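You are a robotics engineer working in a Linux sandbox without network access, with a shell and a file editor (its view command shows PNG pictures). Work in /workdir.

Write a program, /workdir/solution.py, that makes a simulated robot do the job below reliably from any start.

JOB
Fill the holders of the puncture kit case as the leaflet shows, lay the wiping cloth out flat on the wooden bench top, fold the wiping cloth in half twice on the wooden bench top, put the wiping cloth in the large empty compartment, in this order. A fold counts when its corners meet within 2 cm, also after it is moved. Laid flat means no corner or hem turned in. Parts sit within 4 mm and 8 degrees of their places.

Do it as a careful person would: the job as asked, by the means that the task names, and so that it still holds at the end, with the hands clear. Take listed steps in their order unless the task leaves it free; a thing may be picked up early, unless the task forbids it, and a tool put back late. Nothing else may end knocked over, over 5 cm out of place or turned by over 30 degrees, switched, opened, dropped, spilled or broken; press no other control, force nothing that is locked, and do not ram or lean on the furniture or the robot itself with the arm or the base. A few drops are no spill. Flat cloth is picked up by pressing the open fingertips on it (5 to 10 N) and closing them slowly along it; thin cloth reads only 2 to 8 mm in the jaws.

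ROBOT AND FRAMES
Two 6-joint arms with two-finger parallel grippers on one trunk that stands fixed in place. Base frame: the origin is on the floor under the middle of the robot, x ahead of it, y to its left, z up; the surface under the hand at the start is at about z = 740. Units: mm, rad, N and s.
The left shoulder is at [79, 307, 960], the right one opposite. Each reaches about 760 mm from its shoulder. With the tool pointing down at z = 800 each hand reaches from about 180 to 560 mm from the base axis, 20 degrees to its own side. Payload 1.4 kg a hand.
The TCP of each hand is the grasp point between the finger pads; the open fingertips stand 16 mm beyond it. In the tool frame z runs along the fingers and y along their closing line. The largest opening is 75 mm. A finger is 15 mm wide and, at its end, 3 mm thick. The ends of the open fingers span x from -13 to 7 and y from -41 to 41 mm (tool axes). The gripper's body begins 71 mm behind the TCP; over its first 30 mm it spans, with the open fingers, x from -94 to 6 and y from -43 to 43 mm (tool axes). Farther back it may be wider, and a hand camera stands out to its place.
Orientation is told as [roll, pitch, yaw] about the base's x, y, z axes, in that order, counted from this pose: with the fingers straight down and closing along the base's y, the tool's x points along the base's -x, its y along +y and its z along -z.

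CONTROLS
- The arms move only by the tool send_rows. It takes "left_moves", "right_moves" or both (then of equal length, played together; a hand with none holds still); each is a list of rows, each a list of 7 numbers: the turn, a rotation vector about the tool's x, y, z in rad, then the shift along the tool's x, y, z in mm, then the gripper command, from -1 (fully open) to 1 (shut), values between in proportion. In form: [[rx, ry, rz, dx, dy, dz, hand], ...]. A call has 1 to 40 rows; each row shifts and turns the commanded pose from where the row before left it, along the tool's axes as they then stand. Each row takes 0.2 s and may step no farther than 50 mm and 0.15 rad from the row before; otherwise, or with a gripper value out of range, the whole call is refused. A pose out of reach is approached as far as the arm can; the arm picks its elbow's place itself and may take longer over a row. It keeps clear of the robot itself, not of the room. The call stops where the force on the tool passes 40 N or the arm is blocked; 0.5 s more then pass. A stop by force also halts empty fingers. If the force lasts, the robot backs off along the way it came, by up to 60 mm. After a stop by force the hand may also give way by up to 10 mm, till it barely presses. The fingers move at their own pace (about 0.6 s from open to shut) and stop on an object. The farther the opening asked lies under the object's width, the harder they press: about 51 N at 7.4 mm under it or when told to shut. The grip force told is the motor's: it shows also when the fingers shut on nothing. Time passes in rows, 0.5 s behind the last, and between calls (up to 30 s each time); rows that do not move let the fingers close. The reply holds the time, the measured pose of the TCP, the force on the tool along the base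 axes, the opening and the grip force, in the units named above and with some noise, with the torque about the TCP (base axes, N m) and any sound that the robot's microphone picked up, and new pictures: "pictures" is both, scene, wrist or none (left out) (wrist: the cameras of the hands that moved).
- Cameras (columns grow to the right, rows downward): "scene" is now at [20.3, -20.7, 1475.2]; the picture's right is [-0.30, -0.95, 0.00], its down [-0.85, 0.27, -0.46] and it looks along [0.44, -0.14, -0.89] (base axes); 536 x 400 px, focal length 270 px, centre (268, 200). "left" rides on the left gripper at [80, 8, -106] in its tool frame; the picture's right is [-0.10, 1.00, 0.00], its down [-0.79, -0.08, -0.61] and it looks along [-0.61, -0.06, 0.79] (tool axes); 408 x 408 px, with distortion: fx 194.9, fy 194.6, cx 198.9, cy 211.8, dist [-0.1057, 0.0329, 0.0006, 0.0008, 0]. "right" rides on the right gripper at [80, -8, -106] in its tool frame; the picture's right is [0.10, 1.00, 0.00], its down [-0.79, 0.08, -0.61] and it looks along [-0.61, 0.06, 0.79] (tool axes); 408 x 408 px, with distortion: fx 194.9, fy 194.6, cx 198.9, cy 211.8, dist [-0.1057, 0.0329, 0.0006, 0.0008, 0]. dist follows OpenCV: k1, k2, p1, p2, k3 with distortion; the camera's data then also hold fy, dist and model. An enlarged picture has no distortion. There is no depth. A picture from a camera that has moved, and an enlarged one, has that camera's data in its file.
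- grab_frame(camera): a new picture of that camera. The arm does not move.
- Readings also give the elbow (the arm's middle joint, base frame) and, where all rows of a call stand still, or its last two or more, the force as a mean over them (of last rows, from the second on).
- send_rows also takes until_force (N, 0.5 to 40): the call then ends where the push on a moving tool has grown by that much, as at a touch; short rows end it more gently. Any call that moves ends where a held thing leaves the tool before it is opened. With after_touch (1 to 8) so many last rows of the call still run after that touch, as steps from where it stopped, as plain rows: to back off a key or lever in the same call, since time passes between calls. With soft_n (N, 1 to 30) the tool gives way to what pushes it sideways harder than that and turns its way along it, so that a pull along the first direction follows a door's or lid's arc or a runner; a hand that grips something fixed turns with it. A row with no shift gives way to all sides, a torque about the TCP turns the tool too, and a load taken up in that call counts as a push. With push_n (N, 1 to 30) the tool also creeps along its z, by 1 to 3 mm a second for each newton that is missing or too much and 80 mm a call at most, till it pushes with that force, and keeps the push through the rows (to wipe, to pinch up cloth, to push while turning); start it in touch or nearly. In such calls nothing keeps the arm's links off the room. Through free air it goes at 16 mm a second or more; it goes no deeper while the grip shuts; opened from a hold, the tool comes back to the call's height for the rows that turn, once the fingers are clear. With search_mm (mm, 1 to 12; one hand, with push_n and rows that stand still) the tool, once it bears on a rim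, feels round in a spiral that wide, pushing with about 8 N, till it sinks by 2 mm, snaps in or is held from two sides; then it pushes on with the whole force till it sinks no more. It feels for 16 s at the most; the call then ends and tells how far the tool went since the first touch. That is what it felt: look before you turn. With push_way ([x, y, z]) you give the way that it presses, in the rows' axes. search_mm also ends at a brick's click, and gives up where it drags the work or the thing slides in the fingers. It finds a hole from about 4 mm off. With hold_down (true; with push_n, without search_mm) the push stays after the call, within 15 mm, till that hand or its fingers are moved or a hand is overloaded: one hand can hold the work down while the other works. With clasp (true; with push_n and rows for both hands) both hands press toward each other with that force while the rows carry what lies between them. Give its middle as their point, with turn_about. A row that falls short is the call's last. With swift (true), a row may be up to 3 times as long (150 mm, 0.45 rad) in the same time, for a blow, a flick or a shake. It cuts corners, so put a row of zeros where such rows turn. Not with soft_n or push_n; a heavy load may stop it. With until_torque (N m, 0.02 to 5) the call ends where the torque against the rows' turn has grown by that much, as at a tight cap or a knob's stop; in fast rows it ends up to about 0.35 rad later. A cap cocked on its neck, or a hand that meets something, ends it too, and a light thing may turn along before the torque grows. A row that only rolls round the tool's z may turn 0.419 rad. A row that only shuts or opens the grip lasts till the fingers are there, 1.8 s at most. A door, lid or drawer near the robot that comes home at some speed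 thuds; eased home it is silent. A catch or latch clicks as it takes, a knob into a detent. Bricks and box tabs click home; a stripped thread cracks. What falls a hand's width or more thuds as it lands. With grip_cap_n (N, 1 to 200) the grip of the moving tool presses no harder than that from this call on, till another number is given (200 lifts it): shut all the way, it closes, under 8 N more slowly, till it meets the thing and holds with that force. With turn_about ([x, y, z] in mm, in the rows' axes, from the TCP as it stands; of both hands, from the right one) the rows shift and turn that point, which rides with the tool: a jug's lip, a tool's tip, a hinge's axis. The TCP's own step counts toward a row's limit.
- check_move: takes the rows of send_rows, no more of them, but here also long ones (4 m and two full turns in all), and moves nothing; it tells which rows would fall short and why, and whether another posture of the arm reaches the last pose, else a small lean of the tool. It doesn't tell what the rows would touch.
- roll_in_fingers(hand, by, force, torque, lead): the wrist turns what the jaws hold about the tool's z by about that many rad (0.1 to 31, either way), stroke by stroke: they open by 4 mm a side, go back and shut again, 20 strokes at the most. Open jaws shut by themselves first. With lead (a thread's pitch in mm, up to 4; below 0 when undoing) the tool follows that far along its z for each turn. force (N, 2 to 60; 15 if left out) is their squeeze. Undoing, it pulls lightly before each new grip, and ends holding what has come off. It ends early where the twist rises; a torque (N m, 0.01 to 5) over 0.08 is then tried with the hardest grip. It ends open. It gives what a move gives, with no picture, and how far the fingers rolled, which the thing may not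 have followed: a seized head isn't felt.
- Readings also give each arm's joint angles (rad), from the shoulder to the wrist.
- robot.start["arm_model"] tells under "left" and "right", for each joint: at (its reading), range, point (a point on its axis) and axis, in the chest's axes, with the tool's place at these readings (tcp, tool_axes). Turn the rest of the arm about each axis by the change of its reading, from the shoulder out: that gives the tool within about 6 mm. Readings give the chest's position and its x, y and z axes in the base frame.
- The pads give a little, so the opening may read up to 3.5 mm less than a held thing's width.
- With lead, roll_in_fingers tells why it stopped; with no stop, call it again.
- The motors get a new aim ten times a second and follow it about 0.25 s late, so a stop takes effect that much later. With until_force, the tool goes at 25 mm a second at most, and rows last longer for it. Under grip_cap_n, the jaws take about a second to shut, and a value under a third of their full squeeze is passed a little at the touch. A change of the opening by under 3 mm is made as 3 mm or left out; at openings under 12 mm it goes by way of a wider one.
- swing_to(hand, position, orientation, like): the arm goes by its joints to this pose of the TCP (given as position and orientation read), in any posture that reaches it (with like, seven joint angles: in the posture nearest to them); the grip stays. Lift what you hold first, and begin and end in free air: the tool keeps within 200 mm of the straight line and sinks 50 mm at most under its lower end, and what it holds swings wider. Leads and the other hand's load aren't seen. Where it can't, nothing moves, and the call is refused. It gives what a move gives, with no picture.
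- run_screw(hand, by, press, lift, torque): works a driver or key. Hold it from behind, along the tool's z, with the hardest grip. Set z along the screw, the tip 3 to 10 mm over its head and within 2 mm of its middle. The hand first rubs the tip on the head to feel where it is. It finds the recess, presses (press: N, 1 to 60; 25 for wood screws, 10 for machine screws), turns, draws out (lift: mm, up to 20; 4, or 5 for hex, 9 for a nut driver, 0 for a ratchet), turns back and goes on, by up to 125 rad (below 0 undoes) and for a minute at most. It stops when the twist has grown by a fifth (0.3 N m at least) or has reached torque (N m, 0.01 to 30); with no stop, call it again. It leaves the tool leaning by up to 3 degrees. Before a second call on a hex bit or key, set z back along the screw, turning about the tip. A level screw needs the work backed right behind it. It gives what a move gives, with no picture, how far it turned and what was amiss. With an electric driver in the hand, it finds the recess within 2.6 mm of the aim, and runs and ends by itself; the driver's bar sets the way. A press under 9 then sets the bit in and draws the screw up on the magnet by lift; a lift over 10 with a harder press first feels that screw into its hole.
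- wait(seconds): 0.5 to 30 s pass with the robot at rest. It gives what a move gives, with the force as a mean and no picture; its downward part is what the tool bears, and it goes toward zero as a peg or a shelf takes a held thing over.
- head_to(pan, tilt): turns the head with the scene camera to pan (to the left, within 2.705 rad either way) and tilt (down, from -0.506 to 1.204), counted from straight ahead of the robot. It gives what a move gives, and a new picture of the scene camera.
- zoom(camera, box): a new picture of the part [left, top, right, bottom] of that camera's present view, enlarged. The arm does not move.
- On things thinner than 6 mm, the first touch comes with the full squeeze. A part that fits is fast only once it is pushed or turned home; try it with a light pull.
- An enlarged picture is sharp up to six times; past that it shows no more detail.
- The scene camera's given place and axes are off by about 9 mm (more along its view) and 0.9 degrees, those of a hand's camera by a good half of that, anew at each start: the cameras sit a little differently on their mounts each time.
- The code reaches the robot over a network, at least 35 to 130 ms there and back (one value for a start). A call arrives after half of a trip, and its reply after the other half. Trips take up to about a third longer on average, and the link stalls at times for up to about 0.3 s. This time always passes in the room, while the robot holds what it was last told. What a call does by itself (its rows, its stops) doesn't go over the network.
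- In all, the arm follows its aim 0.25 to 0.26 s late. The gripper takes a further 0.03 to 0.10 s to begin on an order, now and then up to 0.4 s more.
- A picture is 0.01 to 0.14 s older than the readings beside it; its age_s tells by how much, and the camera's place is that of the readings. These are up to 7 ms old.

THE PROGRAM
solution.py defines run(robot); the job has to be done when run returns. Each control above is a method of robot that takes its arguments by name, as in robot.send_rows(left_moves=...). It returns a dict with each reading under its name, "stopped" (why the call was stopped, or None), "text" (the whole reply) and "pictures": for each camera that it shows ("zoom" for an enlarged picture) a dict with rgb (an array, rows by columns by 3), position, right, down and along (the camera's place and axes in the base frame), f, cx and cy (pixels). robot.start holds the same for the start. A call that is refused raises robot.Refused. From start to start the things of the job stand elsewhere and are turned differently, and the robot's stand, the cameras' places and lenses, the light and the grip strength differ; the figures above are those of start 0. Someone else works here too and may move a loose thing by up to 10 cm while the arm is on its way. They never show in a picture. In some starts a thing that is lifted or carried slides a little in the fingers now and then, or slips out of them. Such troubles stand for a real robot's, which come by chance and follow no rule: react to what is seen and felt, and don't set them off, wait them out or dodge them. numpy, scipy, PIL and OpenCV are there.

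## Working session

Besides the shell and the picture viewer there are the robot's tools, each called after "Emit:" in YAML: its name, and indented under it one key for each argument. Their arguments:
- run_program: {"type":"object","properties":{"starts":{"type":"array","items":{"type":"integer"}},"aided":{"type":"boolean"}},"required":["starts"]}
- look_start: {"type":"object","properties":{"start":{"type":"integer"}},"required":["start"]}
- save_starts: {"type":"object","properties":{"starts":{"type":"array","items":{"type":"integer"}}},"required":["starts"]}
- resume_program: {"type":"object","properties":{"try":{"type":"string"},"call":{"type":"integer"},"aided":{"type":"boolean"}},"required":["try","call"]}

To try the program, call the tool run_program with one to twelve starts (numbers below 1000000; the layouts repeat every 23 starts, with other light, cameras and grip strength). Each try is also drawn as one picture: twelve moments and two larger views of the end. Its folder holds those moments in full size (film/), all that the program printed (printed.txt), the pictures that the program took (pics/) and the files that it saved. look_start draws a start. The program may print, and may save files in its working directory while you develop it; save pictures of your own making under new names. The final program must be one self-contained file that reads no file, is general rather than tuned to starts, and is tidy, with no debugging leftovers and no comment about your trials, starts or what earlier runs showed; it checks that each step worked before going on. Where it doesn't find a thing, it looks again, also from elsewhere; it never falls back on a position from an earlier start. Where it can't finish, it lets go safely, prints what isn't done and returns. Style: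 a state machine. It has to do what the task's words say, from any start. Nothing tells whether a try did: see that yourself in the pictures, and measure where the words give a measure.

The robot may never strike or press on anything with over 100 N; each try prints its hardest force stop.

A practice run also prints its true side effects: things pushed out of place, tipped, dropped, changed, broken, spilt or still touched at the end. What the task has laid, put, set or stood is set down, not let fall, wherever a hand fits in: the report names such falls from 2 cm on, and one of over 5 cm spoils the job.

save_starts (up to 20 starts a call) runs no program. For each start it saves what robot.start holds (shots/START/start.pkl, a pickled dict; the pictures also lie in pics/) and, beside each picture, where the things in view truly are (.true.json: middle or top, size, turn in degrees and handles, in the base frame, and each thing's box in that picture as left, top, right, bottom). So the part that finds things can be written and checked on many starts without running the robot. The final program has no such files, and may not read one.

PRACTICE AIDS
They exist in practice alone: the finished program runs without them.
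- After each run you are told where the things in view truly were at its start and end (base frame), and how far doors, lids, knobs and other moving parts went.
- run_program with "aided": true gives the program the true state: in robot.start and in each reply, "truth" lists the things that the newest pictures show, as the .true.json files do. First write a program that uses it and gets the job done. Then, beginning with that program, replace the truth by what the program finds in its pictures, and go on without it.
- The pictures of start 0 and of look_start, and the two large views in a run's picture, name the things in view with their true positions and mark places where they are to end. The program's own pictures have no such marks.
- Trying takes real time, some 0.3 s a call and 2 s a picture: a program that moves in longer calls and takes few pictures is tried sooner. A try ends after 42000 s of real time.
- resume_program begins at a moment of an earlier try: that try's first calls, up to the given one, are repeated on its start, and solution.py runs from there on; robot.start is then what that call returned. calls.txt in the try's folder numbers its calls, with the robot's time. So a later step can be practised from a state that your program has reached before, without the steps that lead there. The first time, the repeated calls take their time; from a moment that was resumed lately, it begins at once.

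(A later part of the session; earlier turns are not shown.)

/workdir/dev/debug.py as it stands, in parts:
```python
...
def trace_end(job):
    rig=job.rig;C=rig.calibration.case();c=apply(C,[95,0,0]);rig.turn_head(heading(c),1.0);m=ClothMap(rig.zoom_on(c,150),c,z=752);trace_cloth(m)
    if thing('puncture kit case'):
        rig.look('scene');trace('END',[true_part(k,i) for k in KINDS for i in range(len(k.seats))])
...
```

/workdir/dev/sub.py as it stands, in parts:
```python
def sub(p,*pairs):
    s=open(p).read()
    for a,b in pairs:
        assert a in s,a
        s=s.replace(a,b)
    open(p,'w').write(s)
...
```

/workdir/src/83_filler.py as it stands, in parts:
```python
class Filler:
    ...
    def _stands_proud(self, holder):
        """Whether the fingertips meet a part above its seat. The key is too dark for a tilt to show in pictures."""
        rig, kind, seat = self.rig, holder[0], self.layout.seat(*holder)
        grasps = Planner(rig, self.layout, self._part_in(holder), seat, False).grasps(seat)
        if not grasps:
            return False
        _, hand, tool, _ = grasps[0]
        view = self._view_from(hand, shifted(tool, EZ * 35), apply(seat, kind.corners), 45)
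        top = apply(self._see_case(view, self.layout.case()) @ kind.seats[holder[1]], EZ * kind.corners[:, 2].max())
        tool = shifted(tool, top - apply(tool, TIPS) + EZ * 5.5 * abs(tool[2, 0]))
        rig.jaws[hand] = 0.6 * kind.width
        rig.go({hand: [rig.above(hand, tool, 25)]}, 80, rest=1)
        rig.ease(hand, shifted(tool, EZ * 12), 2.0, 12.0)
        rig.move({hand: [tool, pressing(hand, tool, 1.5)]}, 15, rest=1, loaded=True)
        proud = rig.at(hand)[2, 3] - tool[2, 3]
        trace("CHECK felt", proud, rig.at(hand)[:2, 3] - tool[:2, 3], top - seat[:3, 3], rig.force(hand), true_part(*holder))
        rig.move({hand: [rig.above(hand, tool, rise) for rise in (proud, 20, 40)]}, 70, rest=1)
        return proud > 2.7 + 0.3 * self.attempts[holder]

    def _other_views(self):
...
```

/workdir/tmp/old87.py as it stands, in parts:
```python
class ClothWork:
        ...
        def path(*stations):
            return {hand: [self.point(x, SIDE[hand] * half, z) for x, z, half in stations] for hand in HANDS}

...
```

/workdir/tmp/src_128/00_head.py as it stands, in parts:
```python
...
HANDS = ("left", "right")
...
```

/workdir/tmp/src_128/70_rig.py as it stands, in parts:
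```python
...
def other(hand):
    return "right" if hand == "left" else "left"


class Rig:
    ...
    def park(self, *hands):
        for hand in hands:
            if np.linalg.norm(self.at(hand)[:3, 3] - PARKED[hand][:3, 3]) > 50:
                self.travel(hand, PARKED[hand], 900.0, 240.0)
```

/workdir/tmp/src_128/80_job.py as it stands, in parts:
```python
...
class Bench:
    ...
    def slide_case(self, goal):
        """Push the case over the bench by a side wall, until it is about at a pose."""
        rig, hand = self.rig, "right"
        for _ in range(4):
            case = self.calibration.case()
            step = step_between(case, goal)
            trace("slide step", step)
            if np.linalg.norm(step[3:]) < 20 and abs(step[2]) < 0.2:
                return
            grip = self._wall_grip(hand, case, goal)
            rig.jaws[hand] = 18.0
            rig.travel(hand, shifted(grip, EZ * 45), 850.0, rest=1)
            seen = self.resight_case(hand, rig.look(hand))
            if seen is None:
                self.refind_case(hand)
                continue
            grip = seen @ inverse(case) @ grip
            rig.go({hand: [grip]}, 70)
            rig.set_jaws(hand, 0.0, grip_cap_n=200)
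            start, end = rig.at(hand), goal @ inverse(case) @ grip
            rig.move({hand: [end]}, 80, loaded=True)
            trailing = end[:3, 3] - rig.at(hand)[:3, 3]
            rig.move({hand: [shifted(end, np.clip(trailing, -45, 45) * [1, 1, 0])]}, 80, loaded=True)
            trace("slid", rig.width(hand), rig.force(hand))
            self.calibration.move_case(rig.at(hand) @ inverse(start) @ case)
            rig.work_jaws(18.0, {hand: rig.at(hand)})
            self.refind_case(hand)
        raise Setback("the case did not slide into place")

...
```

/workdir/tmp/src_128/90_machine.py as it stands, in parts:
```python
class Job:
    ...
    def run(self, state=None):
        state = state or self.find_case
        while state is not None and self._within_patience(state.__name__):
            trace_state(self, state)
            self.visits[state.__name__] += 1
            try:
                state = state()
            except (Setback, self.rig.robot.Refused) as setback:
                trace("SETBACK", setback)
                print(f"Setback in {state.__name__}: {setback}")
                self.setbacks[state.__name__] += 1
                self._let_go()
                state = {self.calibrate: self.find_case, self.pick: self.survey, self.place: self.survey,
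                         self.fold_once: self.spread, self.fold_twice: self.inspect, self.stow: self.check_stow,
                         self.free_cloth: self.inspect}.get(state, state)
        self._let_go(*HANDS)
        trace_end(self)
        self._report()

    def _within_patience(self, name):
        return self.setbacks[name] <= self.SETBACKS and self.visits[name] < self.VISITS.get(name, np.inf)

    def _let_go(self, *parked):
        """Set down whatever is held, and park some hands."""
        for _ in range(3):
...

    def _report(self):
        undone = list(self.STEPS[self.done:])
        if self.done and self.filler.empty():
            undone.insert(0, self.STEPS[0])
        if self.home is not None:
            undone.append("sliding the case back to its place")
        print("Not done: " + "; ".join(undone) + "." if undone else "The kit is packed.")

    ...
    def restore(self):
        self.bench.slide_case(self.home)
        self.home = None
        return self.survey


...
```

```bash
cd /workdir && cat src/85_clothhands.py src/87_clothwork.py
```

```text
Grip = namedtuple("Grip", "cost tool yaw tilt")


class ClothHands:
    """Pinches the cloth with one hand or both, carries it and lays it down."""
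    PRESS = 8.5

    def __init__(self, rig):
        self.rig, self.grips, self.room = rig, {}, 12

    def holds(self, hand):
        return hand in self.grips and 1.0 < self.rig.width(hand) < 16

    # Postures

    def _reaches(self, hand, T):
        return reach_margin(hand, T) > -0.1 and self.rig.margin(hand, T, 15) > 0.08

    def _choices(self, options):
        """Choices of a grip for each hand with which the arms stay apart, the best first."""
        for grips in sorted(product(*options.values()), key=lambda grips: sum(grip.cost for grip in grips)):
            choice = dict(zip(options, grips))
            tools = [choice[hand].tool for hand in HANDS if hand in choice]
            readings = map(self.rig.calibration.reading_for, HANDS, tools)
            if len(tools) == 1 or arms_gap(*tools) > self.room and arms_gap(*readings) > self.room + 2:
                yield choice

    def _upright(self, hand, place, yaw):
        """Postures with both fingertips on the bench, the least tilted first."""
        for tilt in sorted(np.arange(-0.48, 0.81, 0.08), key=abs):
            T = tips_pose(place, yaw, tilt)
            if self._reaches(hand, T) and self._reaches(hand, shifted(T, EZ * 30)):
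                yield Grip(3 * tilt ** 2 + 0.1 * abs(wrap(yaw - bearing(hand, place))), T, yaw, tilt)

    def _pinching(self, hand, place, across, freedom, skew):
        for off, flip in product(np.unique(np.linspace(-freedom, freedom, 7)), (-1, 1)):
            yaw = wrap(heading(across) + off + flip * np.pi / 2)
            for grip in self._upright(hand, place, yaw + skew):
                yield grip._replace(cost=grip.cost + abs(off), yaw=yaw)

    def _holding(self, hand, grip, place, turn, lean):
        """Postures with the fingertips at a place; they cost the more, the farther they are from the lean asked for."""
        yaw = grip.yaw + turn
        best_tilt, best_sway = grip.tilt + lean @ level(yaw), lean @ level(yaw + np.pi / 2)
        tilts = best_tilt + np.arange(-0.3, 0.9, 0.1)
        for tilt in tilts[(tilts > -0.52) & (tilts < min(0.8 + (place[2] - BENCH_Z) / 200, 1.2))]:
            for sway in sorted(np.arange(-1.0, 1.05, 0.1), key=lambda sway: abs(sway - best_sway)):
                T = tips_pose(place, yaw, tilt, sway)
                if self._reaches(hand, T) and over_bench(T) > 6:
                    yield Grip(2 * (tilt - best_tilt) ** 2 + (sway - best_sway) ** 2, T, yaw, tilt)
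                    break

    def _station(self, grips, places, turn=0.0, lean=0 * EZ):
        return next(self._choices({hand: list(self._holding(hand, grips[hand], place, turn, lean))
                                   for hand, place in places.items()}), None)

    def plan(self, places, across, freedom=0.0, stations=(), skews=(0.0, 0.0)):
        """The best grips at places that close about along a direction and can be taken through stations, or None.

        Where the cloth lies askew, so does the grip, and it is turned straight on the way to the first station.
        """
        options = {hand: list(self._pinching(hand, places[hand], across, freedom, skew))
                   for hand, skew in zip(places, skews)}
        for self.room in (40, 12):
            tried = Counter()
            for grips in self._choices(options):
                facing = tuple(level(grip.yaw) @ np.cross(EZ, across) > 0 for grip in grips.values())
                tried[facing] += 1
                if tried[facing] in (1, 4, 12) and all(self._station(grips, *station) for station in stations):
                    return grips
        return None

    def _track(self, paths, off):
        """Postures for as much of their paths as the fingertips can follow on the bench; two hands lean apart."""
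        track = []
        for places in zip(*paths.values()):
            options = {}
            for hand, place in zip(paths, places):
                grip = Grip(0, None, bearing(hand, paths[hand][0]) + off * SIDE[hand], 0)
                options[hand] = (islice(self._upright(hand, place, grip.yaw), 1) if len(paths) == 1
                                 else self._holding(hand, grip, place, 0, -EY * SIDE[hand] * 0.45))
            track.append(next(self._choices(options), None))
            if track[-1] is None:
                return track[:-1]
        return track

    # Moves

    def hover(self, cloth, grips, opening, sight):
        """Bring the open fingers over their grips; gives these as the hands' own cameras place them."""
        rig = self.rig
        if grips is None:
            raise Setback("the cloth is out of reach")
        rig.jaws.update(dict.fromkeys(grips, opening))
        rise = max(28, *(BENCH_Z + 140 - apply(grip.tool, CAMERA)[2] for grip in grips.values()))
        self._approach({hand: shifted(grip.tool, EZ * rise) for hand, grip in grips.items()})
        sighted = {}
        for hand, grip in grips.items():
            shift = cloth.shift_in(rig.look(hand), at_height(apply(grip.tool, TIPS), cloth.grid[0, 0, 2]), sight)
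            if shift is None:
                raise Setback("the cloth is not where it was seen")
            sighted[hand] = grip._replace(tool=shifted(grip.tool, shift))
        return sighted

    def _press(self, tools, force):
        """Set the fingertips straight down at poses and press; gives the poses that the hands then aim at."""
        rig = self.rig
        rig.go({hand: [shifted(T, EZ * 9)] for hand, T in tools.items()}, 70)
        for hand, T in tools.items():
            rig.ease(hand, shifted(T, EZ * 7), 1.5)
        aims = {hand: pressing(hand, T, force) for hand, T in tools.items()}
        paths = {hand: [shifted(rig.aimed(hand), -EZ * 11)] * 2 + [T] for hand, T in aims.items()}
        rig.go(paths, 50, rest=1, loaded=True)
        for hand in tools: trace_hand(rig, hand, tools[hand])
        return aims

    def stroke(self, cloth, *paths, sight=150):
        """Draw the cloth along one path or two under the fingertips, which leaves no crease; False if out of reach."""
        self.room = 20
        tracks = [self._track(dict(zip(hands, paths)), off)
                  for hands in combinations(HANDS, len(paths)) for off in np.arange(-0.75, 0.8, 0.25)]
        track = max(tracks, key=lambda t: len(t) - max((g.cost for step in t for g in step.values()), default=0) / 3)
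        if len(track) < 2:
            return False
        grips = self.hover(cloth, track[0], 20 if len(paths) == 1 else 3, sight)
        hands = self._press({hand: grip.tool for hand, grip in grips.items()}, 4.5)
        trace("stroke", "both" if len(hands) > 1 else list(hands)[0], len(track), len(paths[0]))
        pressed = {hand: [pressing(hand, step[hand].tool, 4.5) for step in track[1:]] for hand in hands}
        self.rig.move(pressed, 70, rest=1, loaded=True)
        for hand in hands: trace_hand(self.rig, hand)
        self.rig.move({hand: [shifted(self.rig.at(hand), EZ * rise) for rise in (3, 25)] for hand in hands}, 70)
        return True

    def pinch(self, cloth, grips, sight=70, press=PRESS, toward=0 * EZ):
        """Press the fingers on the cloth, shut them and lift them a little.

        Where layers must not shift, the fingers shut toward the one that pins them down. Fingers that stay
        empty try again, harder and farther that way; gives by how much they were moved.
        """
        rig, way = self.rig, toward * 18
        for force, deeper in ((press, 0), (1.6 * press, 8)):
            tools = {hand: shifted(grip.tool, toward * deeper)
                     for hand, grip in self.hover(cloth, grips, 40.0, sight).items()}
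            aims = self._press(tools, force)
            rig.work_jaws(0.0, {hand: shifted(T, way) for hand, T in aims.items()}, grip_cap_n=200)
            rig.move({hand: [shifted(T, way + EZ * 8)] for hand, T in tools.items()}, 70)
            self.grips.update(grips)
            for hand in tools: trace("pinch", hand, grips[hand].yaw, grips[hand].tilt, rig.width(hand))
            grips = {hand: grip for hand, grip in grips.items() if not self.holds(hand)}
            if not grips:
                return toward * deeper
        raise Setback("the fingers did not get hold of the cloth")

    def take_edge(self, cloth, hand, place, inward, stations):
        """Take a folded edge with all its layers: one finger pins them at a place, and the other, a little lower,
        closes in from outside."""
        grips = self.plan({hand: place - inward * 18}, inward, 0.0, stations)
        for grip in list((grips or {}).values()):
            sway = 0.05 * inward @ level(grip.yaw + np.pi / 2)
            grips[hand] = grip._replace(tool=tips_pose(place - inward * 18, grip.yaw, grip.tilt, sway))
        return self.pinch(cloth, grips, 150, 4.0, inward)

    def _approach(self, targets):
        """Bring hands to poses; two come in from the sides."""
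        middle = np.mean([T[:3, 3] for T in targets.values()], 0)
        for hand, T in targets.items():
            out = (T[:3, 3] - middle) * [1, 1, 0]
            self.rig.travel(hand, self._aside(hand, T, unit(out) * max(130 - np.linalg.norm(out), 0)), BENCH_Z + 90)
        self.rig.move({hand: [T] for hand, T in targets.items()}, rest=1)

    def _aside(self, hand, T, way):
        return self.rig.raised(hand, shifted(T, way), T[2, 3] + 25)

    def carry(self, stations, speed=100.0):
        """Take the held places through stations: a point for each hand, how far the hands have turned, and which
        way and how far the fingers lean."""
        choices = [self._station(self.grips, *station) for station in stations]
        if None in choices:
            raise Setback("the cloth cannot be taken there")
        while choices:
            paths = {hand: [choice[hand].tool for choice in choices] for hand in self.grips}
            stopped = self.rig.move(paths, speed, loaded=len(paths) > 1)
            if not all(self.holds(hand) for hand in paths):
                raise Setback("the cloth slipped from the fingers")
            choices = choices[self.rig.passed(paths):] if stopped else []

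    def set_down(self, toward):
        """Lower whatever is still held, drawing it out toward a place, and let go."""
        empty = [hand for hand in self.grips if not self.holds(hand)]
        for hand in empty:
            del self.grips[hand]
            self.rig.set_jaws(hand, 44.0)
            self.rig.park(hand)
        tips = {hand: apply(self.rig.at(hand), TIPS) for hand in self.grips}
        if tips:
            way = toward - np.mean(list(tips.values()), 0)
            for share in np.array([1, 0.5, 0]) * min(-way[2] / 120, 1):
                station = {hand: at_height(tip + way * share, BENCH_Z + 10) for hand, tip in tips.items()}, 0.0
                if self._station(self.grips, *station):
                    self.carry([station])
                    break
            self.let_go(0 * way)

    def let_go(self, onward, opening=44.0, smooth=False, hands=HANDS):
        """Open the fingers and rise. To smooth the pinched place out, upright fingers press on it as they open."""
        rig = self.rig
        tools = {hand: rig.at(hand) for hand in hands if self.grips.pop(hand, None)}
        starts, ends, aims = dict(tools), {}, {}
        for hand, T in tools.items():
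            if smooth and abs(T[2, 1]) < 0.15:
                T = shifted(T, EZ * (BENCH_Z + 2 + 5.5 * abs(T[2, 0]) - apply(T, TIPS)[2]))
                ends[hand] = shifted(T, onward * opening / 2)
                starts[hand], aims[hand] = (pressing(hand, held, 6.0) for held in (T, ends[hand]))
            else:
                aims[hand] = ends[hand] = shifted(T, onward * 8 + EZ * abs(T[2, 1]) * opening / 2)
        rig.move({hand: [T] for hand, T in starts.items()}, 50, loaded=True)
        rig.work_jaws(opening, aims)
        for hand in tools: trace_hand(rig, hand)
        middle = np.mean([T[:3, 3] for T in ends.values()], 0)
        rig.move({hand: [T, shifted(T, EZ * 22), self._aside(hand, shifted(T, EZ * 22), unit(T[:3, 3] - middle) * 60)]
                  for hand, T in ends.items()}, 80)


# The second fold's half circle: the turn, the rise, the slack in mm, and how far the fingers lean over the cloth.
SWING = ((0, 0.2, 0, 0), (0.3, 0.4, 6, 0), (0.9, 0.5, 10, 0), (1.57, 0.52, 11, 0.1), (2.1, 0.48, 10, 0.3),
         (2.53, 0.4, 7, 0.5), (2.83, 0.3, 4, 0.7), (3.02, 0.18, 2, 0.8), (3.1, 0.1, 0, 0.9), (np.pi, 0.02, 0, 0.9))


class ClothWork:
    """Spreads, folds and stows the cloth, on the free strip of bench beside the parts board."""

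    def __init__(self, rig, board):
        self.rig, self.hands, self.board = rig, ClothHands(rig), board
        self.y = min(0.0, apply(board, rectangle(BOARD_HALF))[:, 1].min() - CLOTH_SIDE / 2 - 35)
        self.begin(0)

    def begin(self, sense):
        """Start over. The cloth is best laid out from its near hem, or with a sense of -1 from its far one."""
        self.lays = self.stretches = self.strokes = self.pulls = 0
        self.sense = sense
        self.curl = 0.0  # how much length the corner that comes to lie on top has lost to a curl
        self.turned = 0.0  # how far the hand that holds the first crease has turned since it took it
        self.crease = -EY  # which way the second crease faces

    def point(self, x, aside, height):
        return np.array([x, self.y + aside, BENCH_Z + height])

    def look(self):
        self.rig.park(*(hand for hand in HANDS if not self.hands.holds(hand)))
        for pan, tilt in HEAD_POSES:
            covered = spot_cloth(self.rig.turn_head(pan, tilt))
            if covered is not None:
                cloth = ClothMap(self.rig.zoom_on(covered[::5], 75), covered.mean(0))
                if cloth.area > 8000:
                    trace_cloth(cloth)
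                    return cloth
        raise Setback("the cloth was not found")

    def off_board(self, points):
        """How far points are from the parts board."""
        return outside(self.board, BOARD_HALF, points).min()

    # Spreading

    def spread(self):
        """One step toward a flat cloth; True once it is flat."""
        cloth = self.look()
        if cloth.unevenness < 1.25 + 0.2 * self.strokes + 0.08 * self.lays and self.off_board(cloth.outline) > 0:
            return True
        opened = cloth.area / CLOTH_SIDE ** 2
        hems = sorted((hem for hem in cloth.hems() if hem.flaws < 4.5),
                      key=lambda h: h.flaws + (0.15 + 0.4 * self.sense) * h.outward[0] + 1.5 * h.outward[1] ** 4)[:3]
        trace("hems", [(round(h.flaws, 1), round(h.outward[0], 1)) for h in hems])
        if not (self._drag(cloth) or opened < 0.9 and self._fetch(cloth) or opened > 0.5 and self._stretch(cloth)
                or opened > 0.75 and self._smooth(cloth)
                or (opened > 0.7 or self.lays < 3 * self.pulls + 3)
                and any(self._lay(cloth, hem, opened < 0.7) for hem in hems)):
< truncated 19 characters >ull(cloth)
        return False

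    def _fetch(self, cloth):
        """Draw the cloth toward the robot by the middle of its near side."""
        side = cloth.side_facing(-EX)
        start = at_height(cloth.hold_near(side.middle, side.outward, 24, 20), BENCH_Z)
        return start[0] > 340 and self.hands.stroke(cloth, np.linspace(start, self.point(265, -20, 0), 6))

    def _stretch(self, cloth):
        """Draw the left and the right side apart where a pleat between them is deepest; False if there is none."""
        left, right = cloth.side_facing(EY).points[::-1], cloth.side_facing(-EY).points
        options = []
        for *shares, inset in ((0.88, 0.88, 20), (0.55, 0.88, 20), (0.88, 0.55, 20), (0.5, 0.5, 20), (0, 0, 10)):
            a, b = (at_height(cloth.hold_near(side[int(share * len(side))], EX, 0, inset), BENCH_Z)
                    for side, share in zip((left, right), shares))
            lack = np.hypot(CLOTH_SIDE - 2 * inset, CLOTH_SIDE * (shares[0] - shares[1])) - np.linalg.norm(a - b)
            leftward = np.clip(self.y + 110 - a[1], 0, lack)
            options.append((lack, [a, a + unit(a - b) * (leftward + 6)], [b, b + unit(b - a) * (lack - leftward + 6)]))
        trace("CLOTH stretch", [int(p[0]) for p in options])
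        self.stretches += 1
        return self.stretches < 6 and any(self.hands.stroke(cloth, *paths) for lack, *paths
                                          in sorted(options, key=itemgetter(0), reverse=True) if 12 < lack < 150)

    def _smooth(self, cloth):
        """Draw the cloth away from its most uneven side, which then trails flat."""
        def roughness(k):
            before, side, after = (cloth.sides[(k + step) % 4] for step in (-1, 0, 1))
            drawn_in = CLOTH_SIDE - min(before.length, after.length)
            return side.sag + drawn_in + 10 * self.sense * side.outward[0] - 6 * side.turns.sum()

        side = cloth.sides[max(range(4), key=roughness) - 2]
        way = side.outward * min(75, self.off_board(side.points + side.outward * 75) + 70)
        way[0] = max(way[0], min(205 - cloth.outline[:, 0].min(), 0))
        start = side.middle - side.outward * 35
        trace("CLOTH smooth", way)
        self.strokes += 1
        return self.strokes < 4 and self.hands.stroke(cloth, [start, start + way])

    def _drag(self, cloth):
        """Slide the heap sideways past the board by its near right corner, so that the near hem trails straight."""
        inner = cloth.points[(cloth.depth[cloth.mask] > 24) & (outside(self.board, BOARD_HALF, cloth.points) > 30)]
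        beyond = apply(self.board, rectangle(BOARD_HALF))[:, 0].max() + 75
        if not len(inner) or cloth.outline[:, 1].max() < self.y + 175 or cloth.outline[:, 0].min() < beyond - 150:
            return False
        start = at_height(inner[(inner @ level(-0.7 * np.pi)).argmax()], BENCH_Z)
        path = np.linspace(start, self.point(min(start[0], 580), -135, 0), 9)
        path[2:, 0] = np.maximum(path[2:, 0], min(beyond, start[0] + 80))
        return start[1] > path[-1, 1] + 30 and self.hands.stroke(cloth, path, sight=70)

    def _pull(self, cloth):
        """Drag the cloth by one corner, so that a hem trails straight behind it."""
        way = level(np.pi * (0.25 if self.sense < 0 and self.pulls % 2 == 0 else -0.75))
        around = 50 if cloth.area < 0.3 * CLOTH_SIDE ** 2 else 16
        self.sense, self.strokes, self.pulls = 0, 0, self.pulls + 1
        for corner in sorted(cloth.corners, key=lambda k: -cloth.outline[k] @ way - 25 * min(cloth.turns[k], 1.4)):
            tip = cloth.outline[corner]
            outward = unit(tip - cloth.points[np.linalg.norm(cloth.points - tip, axis=1) < 45].mean(0))
            place = cloth.hold_near(tip, outward, 24, around)
            place[2] += (BOARD_TOP - BENCH_Z) * (self.off_board(place) < 12)
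            plans = []
            for hand in HANDS:
                trail = self._trailing(hand, place)
                grips = self.hands.plan({hand: place}, outward, 1.2, trail)
                if grips:
                    plans.append((grips[hand].cost + trail[-1][0][hand][1] / 100, grips, trail))
            if plans:
                _, grips, trail = min(plans, key=itemgetter(0))
                self.hands.pinch(cloth, grips)
                self.hands.carry(trail)
                self.hands.let_go(-EY, smooth=True)
                return
        raise Setback("no corner of the cloth is within reach")

    def _trailing(self, hand, start):
        """Stations that draw the cloth out behind a corner; where there is no run-up, it is first lifted back."""
        goal = self.point(370, -125, 0)
        goal[1] = max(goal[1], ARM_BASE[hand][1] - 540)
        path = [start + (goal - start) * share + EZ * height
                for share, height in ((0.15, 45), (0.5, 45), (1, 20), (1, 8))]
        if np.linalg.norm(goal - start) < 200:
            path[:1] = [goal + [40, 100, 200], goal + [60, 270, 280], goal + [40, 200, 120]]
        return [({hand: point}, 0.0) for point in path]

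    def _lay(self, cloth, hem, doubled):
        """Hang the cloth up by the ends of a hem and draw it out over the bench, if the hands can do that.

        A doubled cloth is pinched far from its edges, where the fingers take the top layer alone.
        """
        inset, depth, around = (50, 55, 45) if doubled else (19 if hem.flaws < 1.4 else 45, 32, 19)
        places, skews, span = {}, [], min(len(hem.points) + 20, CLOTH_SIDE)
        for hand in HANDS:
            corner, skew = hem.end_for(hand)
            outward = rot(EZ * skew) @ hem.outward
            on_hem = corner + rot(EZ * skew) @ unit(hem.middle - corner) * inset
            places[hand] = cloth.hold_near(on_hem, outward, depth, around)
            span -= abs(np.cross(places[hand] - corner, outward)[2]) + 2
            skews.append(skew)
        sense, apart = np.sign(hem.outward[0]), places["left"] - places["right"]
        trace("CLOTH lay", skews, span, np.linalg.norm(apart), hem.flaws)
        stations = self._draping(places, np.cross(unit(apart), EZ) * sense,
                                 CLOTH_SIDE - depth - 10, self.point(400 + (152 - depth) * sense, 0, 0), EX * sense,
                                 np.linalg.norm(apart) - span, 60, ((18, 24), (0, 6)))
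        if self.off_board(list(places.values())) < 30 or np.linalg.norm(places["left"] - places["right"]) < 120:
            return False
        grips = self.hands.plan(places, hem.outward, 0.0, [stations[2], stations[-2]], skews)
        if grips:
            self.lays, self.stretches, self.strokes, self.sense = self.lays + 1, 3, 0, sense
            self.hands.pinch(cloth, grips)
            self._drape(stations)
            self.hands.let_go(EX * sense, smooth=True)
        return bool(grips)

    @staticmethod
    def _draping(places, facing, length, end, onward, slack=2, slide=55, ending=((0, 8),)):
        """Stations that hang so long a cloth up from some places, turn it to face onward, and draw it out to an end."""
        start, turn = np.mean(list(places.values()), 0), wrap(heading(onward) - heading(facing))
        top = end - onward * (length + slide) + EZ * (length + 30)
        rising = [(start + EZ * length * 0.5, 0), (at_height((2 * start + top) / 3, top[2]), turn / 3), (top, turn)]
        slope = [(-length * rest - slide * lag, length * rest + 8)
                 for rest, lag in ((1, 0.85), (0.85, 0.4), (0.5, 0.15), (0.15, 0))]
        sinking = [(end + onward * ahead + EZ * height, turn) for ahead, height in (*slope, *ending)]
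        offsets = {hand: place - start - unit(place - start) * slack / 2 for hand, place in places.items()}
        return [({hand: middle + rot(EZ * turned) @ offset for hand, offset in offsets.items()}, turned)
                for middle, turned in rising + sinking]

    def _drape(self, stations):
        self.hands.carry(stations[:3])
        self.rig.robot.wait(seconds=1.0)
        trace_hang(self.rig)
        self.hands.carry(stations[3:])

    # Folding

    def fold_once(self):
        """Lift the cloth by the line that halves it, so that its halves hang together, and lay it down crease first.

        The right hand keeps hold of its end of the crease, where both layers are joined, for the second fold.
        """
        cloth, length = self.look(), CLOTH_SIDE / 2 - 18
        right, left = cloth.box.reshape(2, 2, 3).mean(1)
        along = unit(left - right)
        facing = np.cross(EZ, along)
        self.curl = np.interp(-cloth.depth_at(cloth.box)[0], (2.5, 6), (0, 8))
        places = {"left": cloth.halfway(left - along * 15, facing) - facing * 1.5,
                  "right": cloth.halfway(right + along * 15, facing)}
        stations = self._draping(places, facing, length, self.point(378, -20, 0), -EX)
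        stations[-4:] = [(*station, EX * lean) for station, lean in zip(stations[-4:], (0.27, 0.63, 0.9, 0.9))]
        ends, self.turned, _ = stations[-1]
        swing = self._swinging(ends["right"], ends["left"])
        self.hands.pinch(cloth, self.hands.plan(places, facing, 0.0, stations[2::5] + swing[3::3]), 180)
        self._drape(stations)
        tc(self.rig, "laid")
        self.hands.let_go(-EX, 20, hands=["left"])

    def fold_twice(self):
        """Swing the right end of the crease round onto its left end."""
        cloth, hand = self.look(), "right"
        left, right = cloth.side_facing(-EX).ends
        along = unit(cloth.box[2] - cloth.box[1])
        inward = np.cross(along, EZ)
        if not self.hands.holds(hand):
            self.turned = 0.0
            swing = self._swinging(right, left)
            self.hands.take_edge(cloth, hand, right + along * 20 + inward * 18, inward, swing[3::3])
        start = at_height(apply(self.rig.at(hand), TIPS), left[2])
        end = left - along * (V.get("short", 7.5) - self.curl) + inward * V.get("in2", 16) + EZ * 10
        trace_swing(self, cloth, start)
        self.hands.carry(self._swinging(start, end)[:6], 80)
        self.rig.robot.wait(seconds=0.5)
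        trace_wide(self.rig, hand)
        shift = cloth.shift_in(self.rig.look(hand), left, 55)
        self.hands.carry(self._swinging(start, end + (0 if shift is None else shift))[6:], 60)
        trace_views(self.rig, "down")
        self.hands.let_go(-inward, 20)

    def _swinging(self, start, end):
        """Stations on a half circle that leans over the open side, so that the free corners trail into place."""
        stations = []
        for turn, rise, slack, sway in SWING:
            outward = level(heading(start - end) + turn)
            way = (outward * np.cos(rise) + EZ * np.sin(rise)) * (np.linalg.norm(end - start) / 2 - slack)
            lean = outward * rise + np.cross(outward, EZ) * sway
            stations.append(({"right": (start + end) / 2 + way}, self.turned + turn, lean))
        return stations

    # Stowing

    @staticmethod
    def _compartment(case):
        """The middle of the compartment's floor, with its x axis pointing away from the robot."""
        return pose(rot(EZ * heading(case[:3, 0] * np.sign(case[0, 0]))), apply(case, [COMPARTMENT_X, 0, CASE_FLOOR]))

    def stow(self):
        """Draw the folded cloth by its closed corner over the case's wall and into the compartment."""
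        cloth, hand, frame = self.look(), "right", self._compartment(self.rig.calibration.case())
        crease = cloth.side_facing(self.crease)
        facing = unit(crease.outward - crease.along)
        held = cloth.box[(cloth.box @ facing).argmax()] - facing * 25
        off_wall = np.abs(apply(inverse(frame), np.linspace(held, held + facing * 38, 5))).max(1) - COMPARTMENT_HALF - 2
        if np.abs(off_wall).min() < 14:
            raise Setback("the case's wall leaves no room to take the cloth's corner")
        held[2] += CASE_FLOOR * (off_wall[0] < 0)
        stations = self._towing(hand, held, facing, frame)
        self.hands.take_edge(cloth, hand, held, -facing, stations)
        in_hand = crease.outward @ self.rig.at(hand)[:3, :3]
        try:
            trace_tow(self, stations)
            self.hands.carry(stations, 80)
            self.hands.carry([({hand: self._clearing(hand, frame) + EZ * 8}, stations[-1][1])], 50)
            trace_towed(self, 13)
        finally:
            self.crease = self.rig.at(hand)[:3, :3] @ in_hand
        self.hands.let_go(0 * EX, 30)

    @staticmethod
    def _towing(hand, start, facing, frame):
        """Stations on a curve over the wall. The hand turns with the trailing cloth, and at last onto the diagonal."""
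        end, diagonal = apply(frame, [-48, -53, 0]), heading(frame[:3, 0]) - 0.75 * np.pi
        run = min(np.linalg.norm(end - start) / 2, 200)
        gate, bend = (end - level(diagonal + V.get("W", 0.17)) * run * share for share in (1, 1.3))
        path = [(1 - t) ** 2 * start + 2 * t * (1 - t) * bend + t ** 2 * gate for t in np.linspace(0, 1, 61)]
        path += list(np.linspace(gate, end, 61)[1:])
        tail, stations = start - facing * 95, []
        for step, point in enumerate(path):
            tail = point - unit(point - tail) * 95
            yaw = np.interp(step, (70, 110), (heading(point - tail), diagonal - V.get("Y", 0.05)))
            height = min(np.interp(step, (0, 40, 60, 100, 120), (12, 25, 50, 45, 12)), 12 + run / 2)
            stations.append(({hand: point + EZ * height}, wrap(yaw - heading(facing))))
        return stations[10::10]

    def _clearing(self, hand, frame):
        """Where the held corner has to go on to, for the corners that trail behind it to come clear of the walls."""
        points = self._lying(self.rig.zoom_on(frame[:3, 3], 160), frame)
        if points is None:
            raise Setback("the cloth has not come into the compartment")
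        held, last = apply(inverse(frame) @ self.rig.at(hand), TIPS) * [1, 1, 0], points[points.sum(1).argmax()]
        pull = np.interp(last.max() - COMPARTMENT_HALF, (-16, 4), (3, 25))
        trace("CLOTH clear %d %d; %d %d; %d" % (*held[:2], *last[:2], pull))
        return apply(frame, np.maximum(held + unit(held - last) * pull, 22 - COMPARTMENT_HALF))

    @staticmethod
    def _lying(view, frame):
        """The points that the cloth covers in a view, in the compartment's frame; None if it does not reach in."""
        cloth = ClothMap(view, frame[:3, 3], 220, frame[2, 3] + 14)
        points = apply(inverse(frame), cloth.points) * [1, 1, 0]
        trace_lying(cloth, points)
        return points if (np.abs(points).max(1) < 70).sum() > 1500 else None

    def overhang(self, view, case):
        """How far the cloth still trails over the walls, or None if it is not in the compartment at all.

        Its leading corners may lean on the walls ahead of it.
        """
        points = self._lying(view, self._compartment(case))
        return None if points is None else max(points.max(), -points.min() - 25) - COMPARTMENT_HALF
```

```bash
cd /workdir && grep -n "def park" -A22 src/70_rig.py; cat dev/sub.py; cat dev/j.sh; cat dev/u.py; tail -5 dev/u.txt; cat dev/seats.py; tail -3 dev/seats.txt
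```

```text
256:    def park(self, *hands):
257-        for hand in hands:
258-            if np.linalg.norm(self.at(hand)[:3, 3] - PARKED[hand][:3, 3]) > 50:
259-                self.travel(hand, PARKED[hand], 900.0, 240.0)
260-
def sub(p,*pairs):
    s=open(p).read()
    for a,b in pairs:
        assert a in s,a
        s=s.replace(a,b)
    open(p,'w').write(s)
def between(p,a,b,new):
    s=open(p).read();i=s.index(a);j=s.index(b,i) if b else len(s)
    open(p,'w').write(s[:i]+new+s[j:])
#!/bin/bash
# j.sh "variant dict args" [job pkl [experiment.py]]  : debug build of the whole job
cd /workdir; echo "def VARIANT(r): return dict($1)" > tmp/v.py
echo "_JOB=[]" >> tmp/v.py; for f in $2; do echo "_JOB.append('$(base64 -w0 $f)')" >> tmp/v.py; done
dev/build.sh tmp/v.py dev/e11.py $3
# unaided results, transcribed: start: middle, corners
import numpy as np,sys
def show(s,v):
    m=np.array(v[:2],float);k=np.array(v[2:],float).reshape(4,3);b=(k[0]+k[3])/2;a=np.arctan2(*(b[:2]-m)[::-1])-np.pi/4
    R=np.array([[np.cos(a),-np.sin(a),0],[np.sin(a),np.cos(a),0],[0,0,1]]);q=(k-[b[0],b[1],k[:,2].min()])@R
    D=np.linalg.norm(k[:,None]-k,axis=-1);H=np.linalg.norm((k[:,None]-k)[...,:2],axis=-1)
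    print('%d L%-2d all %.1f level %.1f partners %.1f '%(s,s%23,D.max(),H.max(),max(D[i,(i+1)%4] for i in range(4))),' | '.join('%3d %3d %2d'%tuple(p) for p in np.round(q[:3])))
for l in open('dev/u.txt'):
    v=list(map(int,l.split()))
    if v[0]>=int(sys.argv[1]): show(v[0],v[1:])
168 552 -113 603 -42 747 612 -47 752 613 -46 754 612 -51 745
169 522 -48 580 22 747 579 24 755 582 22 756 581 20 745
170 504 -256 552 -179 747 547 -171 749 548 -173 750 553 -181 745
171 277 -195 351 -142 747 350 -139 749 352 -141 750 352 -144 745
172 543 -46 590 16 745 607 18 755 598 38 750 606 12 745
# true part poses against their seats; lines: start case(x y yaw) then 7 parts (x y z yaw)
import numpy as np,sys
for l in open('dev/seats.txt'):
    v=list(map(float,l.split()))
    if v[0]<int(sys.argv[1]): continue
    a=np.radians(v[3]+90);R=np.array([[np.cos(a),-np.sin(a)],[np.sin(a),np.cos(a)]])
    P=np.array(v[4:]).reshape(7,4);q=(P[:,:2]-v[1:3])@R
    S=np.array([[-66.3,69],[-66.3,23],[-66.3,-23],[-66.3,-69],[-158.1,61],[-158.1,-9],[-158.1,-68]])
    k=np.linalg.norm(q[:,None]-S,axis=2).argmin(1);e=np.linalg.norm(q-S[k],axis=1)
    print(int(v[0]),k,'mm',e.round(1),'deg',((P[:4,3]-v[3]+90)%180-90),'z ok',(P[:,2]==[750,750,755,755,755,752,770]).all())
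159 360 -220 -87 291 -199 750 -87 290 -153 750 -87 294 -246 755 94 299 -293 755 -87 198 -168 755 0 203 -238 752 0 206 -297 770 0
160 434 49 -96 372 78 750 -95 376 123 750 -95 362 -13 755 -96 367 32 755 -96 283 125 755 0 276 55 752 0 269 -2 770 0
161 418 -241 -79 350 -231 750 -78 340 -186 750 -78 368 -320 755 -79 359 -277 755 -79 252 -213 755 0 266 -280 752 0 277 -339 770 0
```

```bash
cd /workdir && python3 - <<'E'
exec(open('dev/sub.py').read())
sub('src/83_filler.py',("""for rise in (proud, 20, 40)]}, 70, rest=1)
""","""for rise in (proud, 20, 40)]}, 70, rest=1)
        rig.park(hand)
"""))
sub('src/80_job.py',("""        rig, hand = self.rig, "right"
        for _ in range(4):
""","""        rig, hand = self.rig, "right"
        rig.park(other(hand))
        for _ in range(4):
"""))
sub('src/90_machine.py',("""        self._let_go(*HANDS)
        trace_end(self)
""","""        self._tidy_up()
        trace_end(self)
"""),("""    def _report(self):
""","""    def _tidy_up(self):
        """Let go, put the case back if the job broke off while it stood aside, and take the hands away."""
        self._let_go(*HANDS)
        if self.home is not None:
            with suppress(Setback, self.rig.robot.Refused):
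                self.restore()
            self._let_go(*HANDS)

    def _report(self):
"""))
E
cat dev/h0.py; cat dev/h1.py; cat dev/h2.py
```

```text
exec(open('dev/off.py').read())
import re
trace=lambda *a,**k:0
def one(f):
    d=f.rsplit('/',1)[0];n=int(f.split('/')[-1][:4])
    vs=[g for g in sorted(glob.glob(d+'/*_v.pkl')) if n<int(g.split('/')[-1][:4])<n+8]
    if not vs: return
    L=[(int(m[1]),m[2]) for m in re.finditer(r'^\[(\d+) \d+s\] (.*)',open(d+'/printed.txt').read(),re.M) if n<int(m[1])<n+50]
    def get(p):
        t=next((t for _,t in L if t.startswith(p)),None)
        return None if t is None else np.array(re.findall(r'-?\d+',t[len(p):]),float)[:6].reshape(2,3)
    try: hang,laid=get('CLOTH hang pairs'),get('CLOTH pairs')
    except Exception: return
    if laid is None: return
    try: v,k,m=vload(vs[0])
    except Exception: return
    right,left=m.box.reshape(2,2,3).mean(1);along=unit(left-right);facing=np.cross(EZ,along)
    P=np.linspace(right+along*15,left-along*15,13);rows=[]
    for p in P:
        s=np.arange(-180,180,.5);ins=s[m.depth_at(p+np.outer(s,facing))>0]
        rows.append([ins.min(),ins.max(),(m.halfway(p,facing)-p)@facing])
    pts,g=m.grain;mid=np.abs((pts-P[6])@facing)<60
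    ga=[np.angle(g[mid&(np.abs((pts-q)@along)<50)].sum()*np.exp(-4j*heading(facing)))/4 for q in P[[2,6,10]]]
    sides=[wrap(heading(b-a)-heading(facing)) for a,b in (m.box[[0,1]],m.box[[3,2]])]
    return dict(name=d[5:],v=vs[0],rows=np.array(rows),ga=ga,sides=sides,hang=hang,laid=laid,k=(k-P[6])@np.c_[facing,along,EZ],w=np.linalg.norm(P[0]-P[-1]))
from multiprocessing import Pool
F=[f for f in sorted(glob.glob('runs/*/*_jfold_once.pkl')) if int(f[5:8])>=91]
D=[r for r in Pool(2).map(one,F) if r];pickle.dump(D,open('tmp/h.pkl','wb'));print(len(F),len(D))
import pickle,numpy as np
np.set_printoptions(precision=1,suppress=True,linewidth=200)
D=pickle.load(open('tmp/h.pkl','rb'));seen=set();U=[]
for d in D:
    key=tuple(np.round(d['k'],0).ravel())
    if key in seen or d['hang'] is None: continue
    seen.add(key);U.append(d)
D=U
# mismatch: near half minus far half (right, left)
for d in D:
    d['hz']=-d['hang'][:,2];d['lx']=d['laid'][:,0];d['ly']=d['laid'][:,1];d['lack']=276-(d['rows'][:,1]-d['rows'][:,0]);d['mid']=d['rows'][:,:2].mean(1)
if __name__=='__main__':
    print(len(D))
    for k in ('hz','lx','ly'):
        a=np.array([d[k] for d in D]);print(k,a.mean(0),a.std(0),np.percentile(np.abs(a),[50,90,97],axis=0).T)
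    print(np.corrcoef(np.array([np.r_[d['hz'],d['lx'],d['ly']] for d in D]).T))
    for d in sorted(D,key=lambda d:-np.abs(d['laid'][:,:2]).max())[:16]:
        print(d['name'],'hz',d['hz'],'lx',d['lx'],'ly',d['ly'],'lack',d['lack'][::3].round(),'mid',d['mid'][::3].round(),'est',d['rows'][::3,2].round(),'grain',np.array(d['ga'])*246,'sides',np.array(d['sides'])*246,'z',d['k'][:,2].round())
import re,sys
sys.path.insert(0,'dev')
from h1 import *
for d in D:
    n=int(d['v'].split('/')[-1][:4]);t=open('runs/'+d['name']+'/printed.txt').read()
    L=[m[2] for m in re.finditer(r'\[(\d+) \d+s\] (.*)',t) if n<int(m[1])<n+30]
    d['w']=[float(l.split()[-1]) for l in L if l.startswith('pinch')][::-1];d['tilt']=[l.split()[2:4] for l in L if l.startswith('pinch right')][-1]
    h=next(l for l in L if l.startswith('HELD'));d['held']=[x[2][2] for x in eval(h[5:])][::-1];d['L']=L
if __name__=='__main__':
  for d in sorted(D,key=lambda d:-d['k'][2,2])[:32]:
    print(d['name'],'L%d'%(int(d['name'].split('start')[1])%23),'z2',d['k'][2,2].round(),'hz',d['hz'],'lx',d['lx'],'ly',d['ly'],'w',d['w'],'held',d['held'],'lack',d['lack'][0].round(),'est',d['rows'][0,2].round(),'true mid',d['k'][1:3,0].round(),*d['tilt'])
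  w=np.array([d['w'][0] for d in D]);print(np.histogram(w,np.arange(1.5,4,.2)))  File "<stdin>", line 17
    ""","""    def _tidy_up(self):
        ^^^^^^^^^^^^^^^^^^^^^^^^^^
SyntaxError: invalid syntax. Perhaps you forgot a comma?
```

```bash
cd /workdir && python3 - <<'E'
exec(open('dev/sub.py').read())
sub('src/83_filler.py',('''for rise in (proud, 20, 40)]}, 70, rest=1)
''','''for rise in (proud, 20, 40)]}, 70, rest=1)
        rig.park(hand)
'''))
sub('src/80_job.py',('''        rig, hand = self.rig, "right"
        for _ in range(4):
''','''        rig, hand = self.rig, "right"
        rig.park(other(hand))
        for _ in range(4):
'''))
sub('src/90_machine.py',('''        self._let_go(*HANDS)
        trace_end(self)
''','''        self._tidy_up()
        trace_end(self)
'''),('''    def _report(self):
''','''    def _tidy_up(self):
        """Let go, put the case back if the job broke off while it stood aside, and take the hands away."""
        self._let_go(*HANDS)
        if self.home is not None:
            with suppress(Setback, self.rig.robot.Refused):
                self.restore()
            self._let_go(*HANDS)

    def _report(self):
'''))
E
python3 dev/h1.py | head -12
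python3 - <<'E'
import sys;sys.path.insert(0,'/workdir/dev')
from h1 import *
hz=np.array([d['hz'] for d in D]);run=np.array([int(d['name'][:3]) for d in D])
for lo in (91,110):
  m=run>=lo
  print(m.sum())
  for j in (0,1): print(j,np.histogram(hz[m,j],np.arange(-20,26,3))[0])
print(np.arange(-20,26,3))
E
```

```text
163
hz [4.3 3.5] [4.9 3.5] [[ 4.   8.   9.1]
 [ 4.   7.  11. ]]
lx [ 0.6 -1. ] [4.9 5.8] [[ 2.  4. 10.]
 [ 2.  8. 13.]]
ly [-5.5 -3. ] [5.7 5.2] [[ 6.  11.  15. ]
 [ 3.   9.  13.6]]
[[ 1.  -0.1  0.8  0.  -0.   0.3]
 [-0.1  1.  -0.3  0.3 -0.2 -0.1]
 [ 0.8 -0.3  1.  -0.   0.3  0.3]
 [ 0.   0.3 -0.   1.  -0.2  0.3]
 [-0.  -0.2  0.3 -0.2  1.   0.1]
163
0 [ 0  0  0  1  1  2 20 49 47 38  1  0  0  0  1]
1 [ 0  1  0  2  1  2 10 57 72 12  5  1  0  0  0]
76
0 [ 0  0  0  1  0  0  6 25 24 18  0  0  0  0  1]
1 [ 0  0  0  0  0  0  2 30 33  8  2  1  0  0  0]
[-20 -17 -14 -11  -8  -5  -2   1   4   7  10  13  16  19  22  25]
```

```bash
cd /workdir && sed -i 's/facing) - facing \* 1.5,/facing) - facing * 0.7,/' src/87_clothwork.py && python3 dev/release.py && python3 dev/lint.py && cp solution.py tmp/solution_137.py && rm -rf tmp/src_137 && cp -r src tmp/src_137 && wc solution.py && grep -n "trace\|V\.get\|truth" solution.py | head; df -h /workdir | tail -1
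```

```text
2893 lines
unused ['_', '__init__']
pinch unused set() missing {'PRESS'}
long 0 trailing []
  2893  17944 144932 solution.py
/dev/vda        252G   19G   63G  23% /
```

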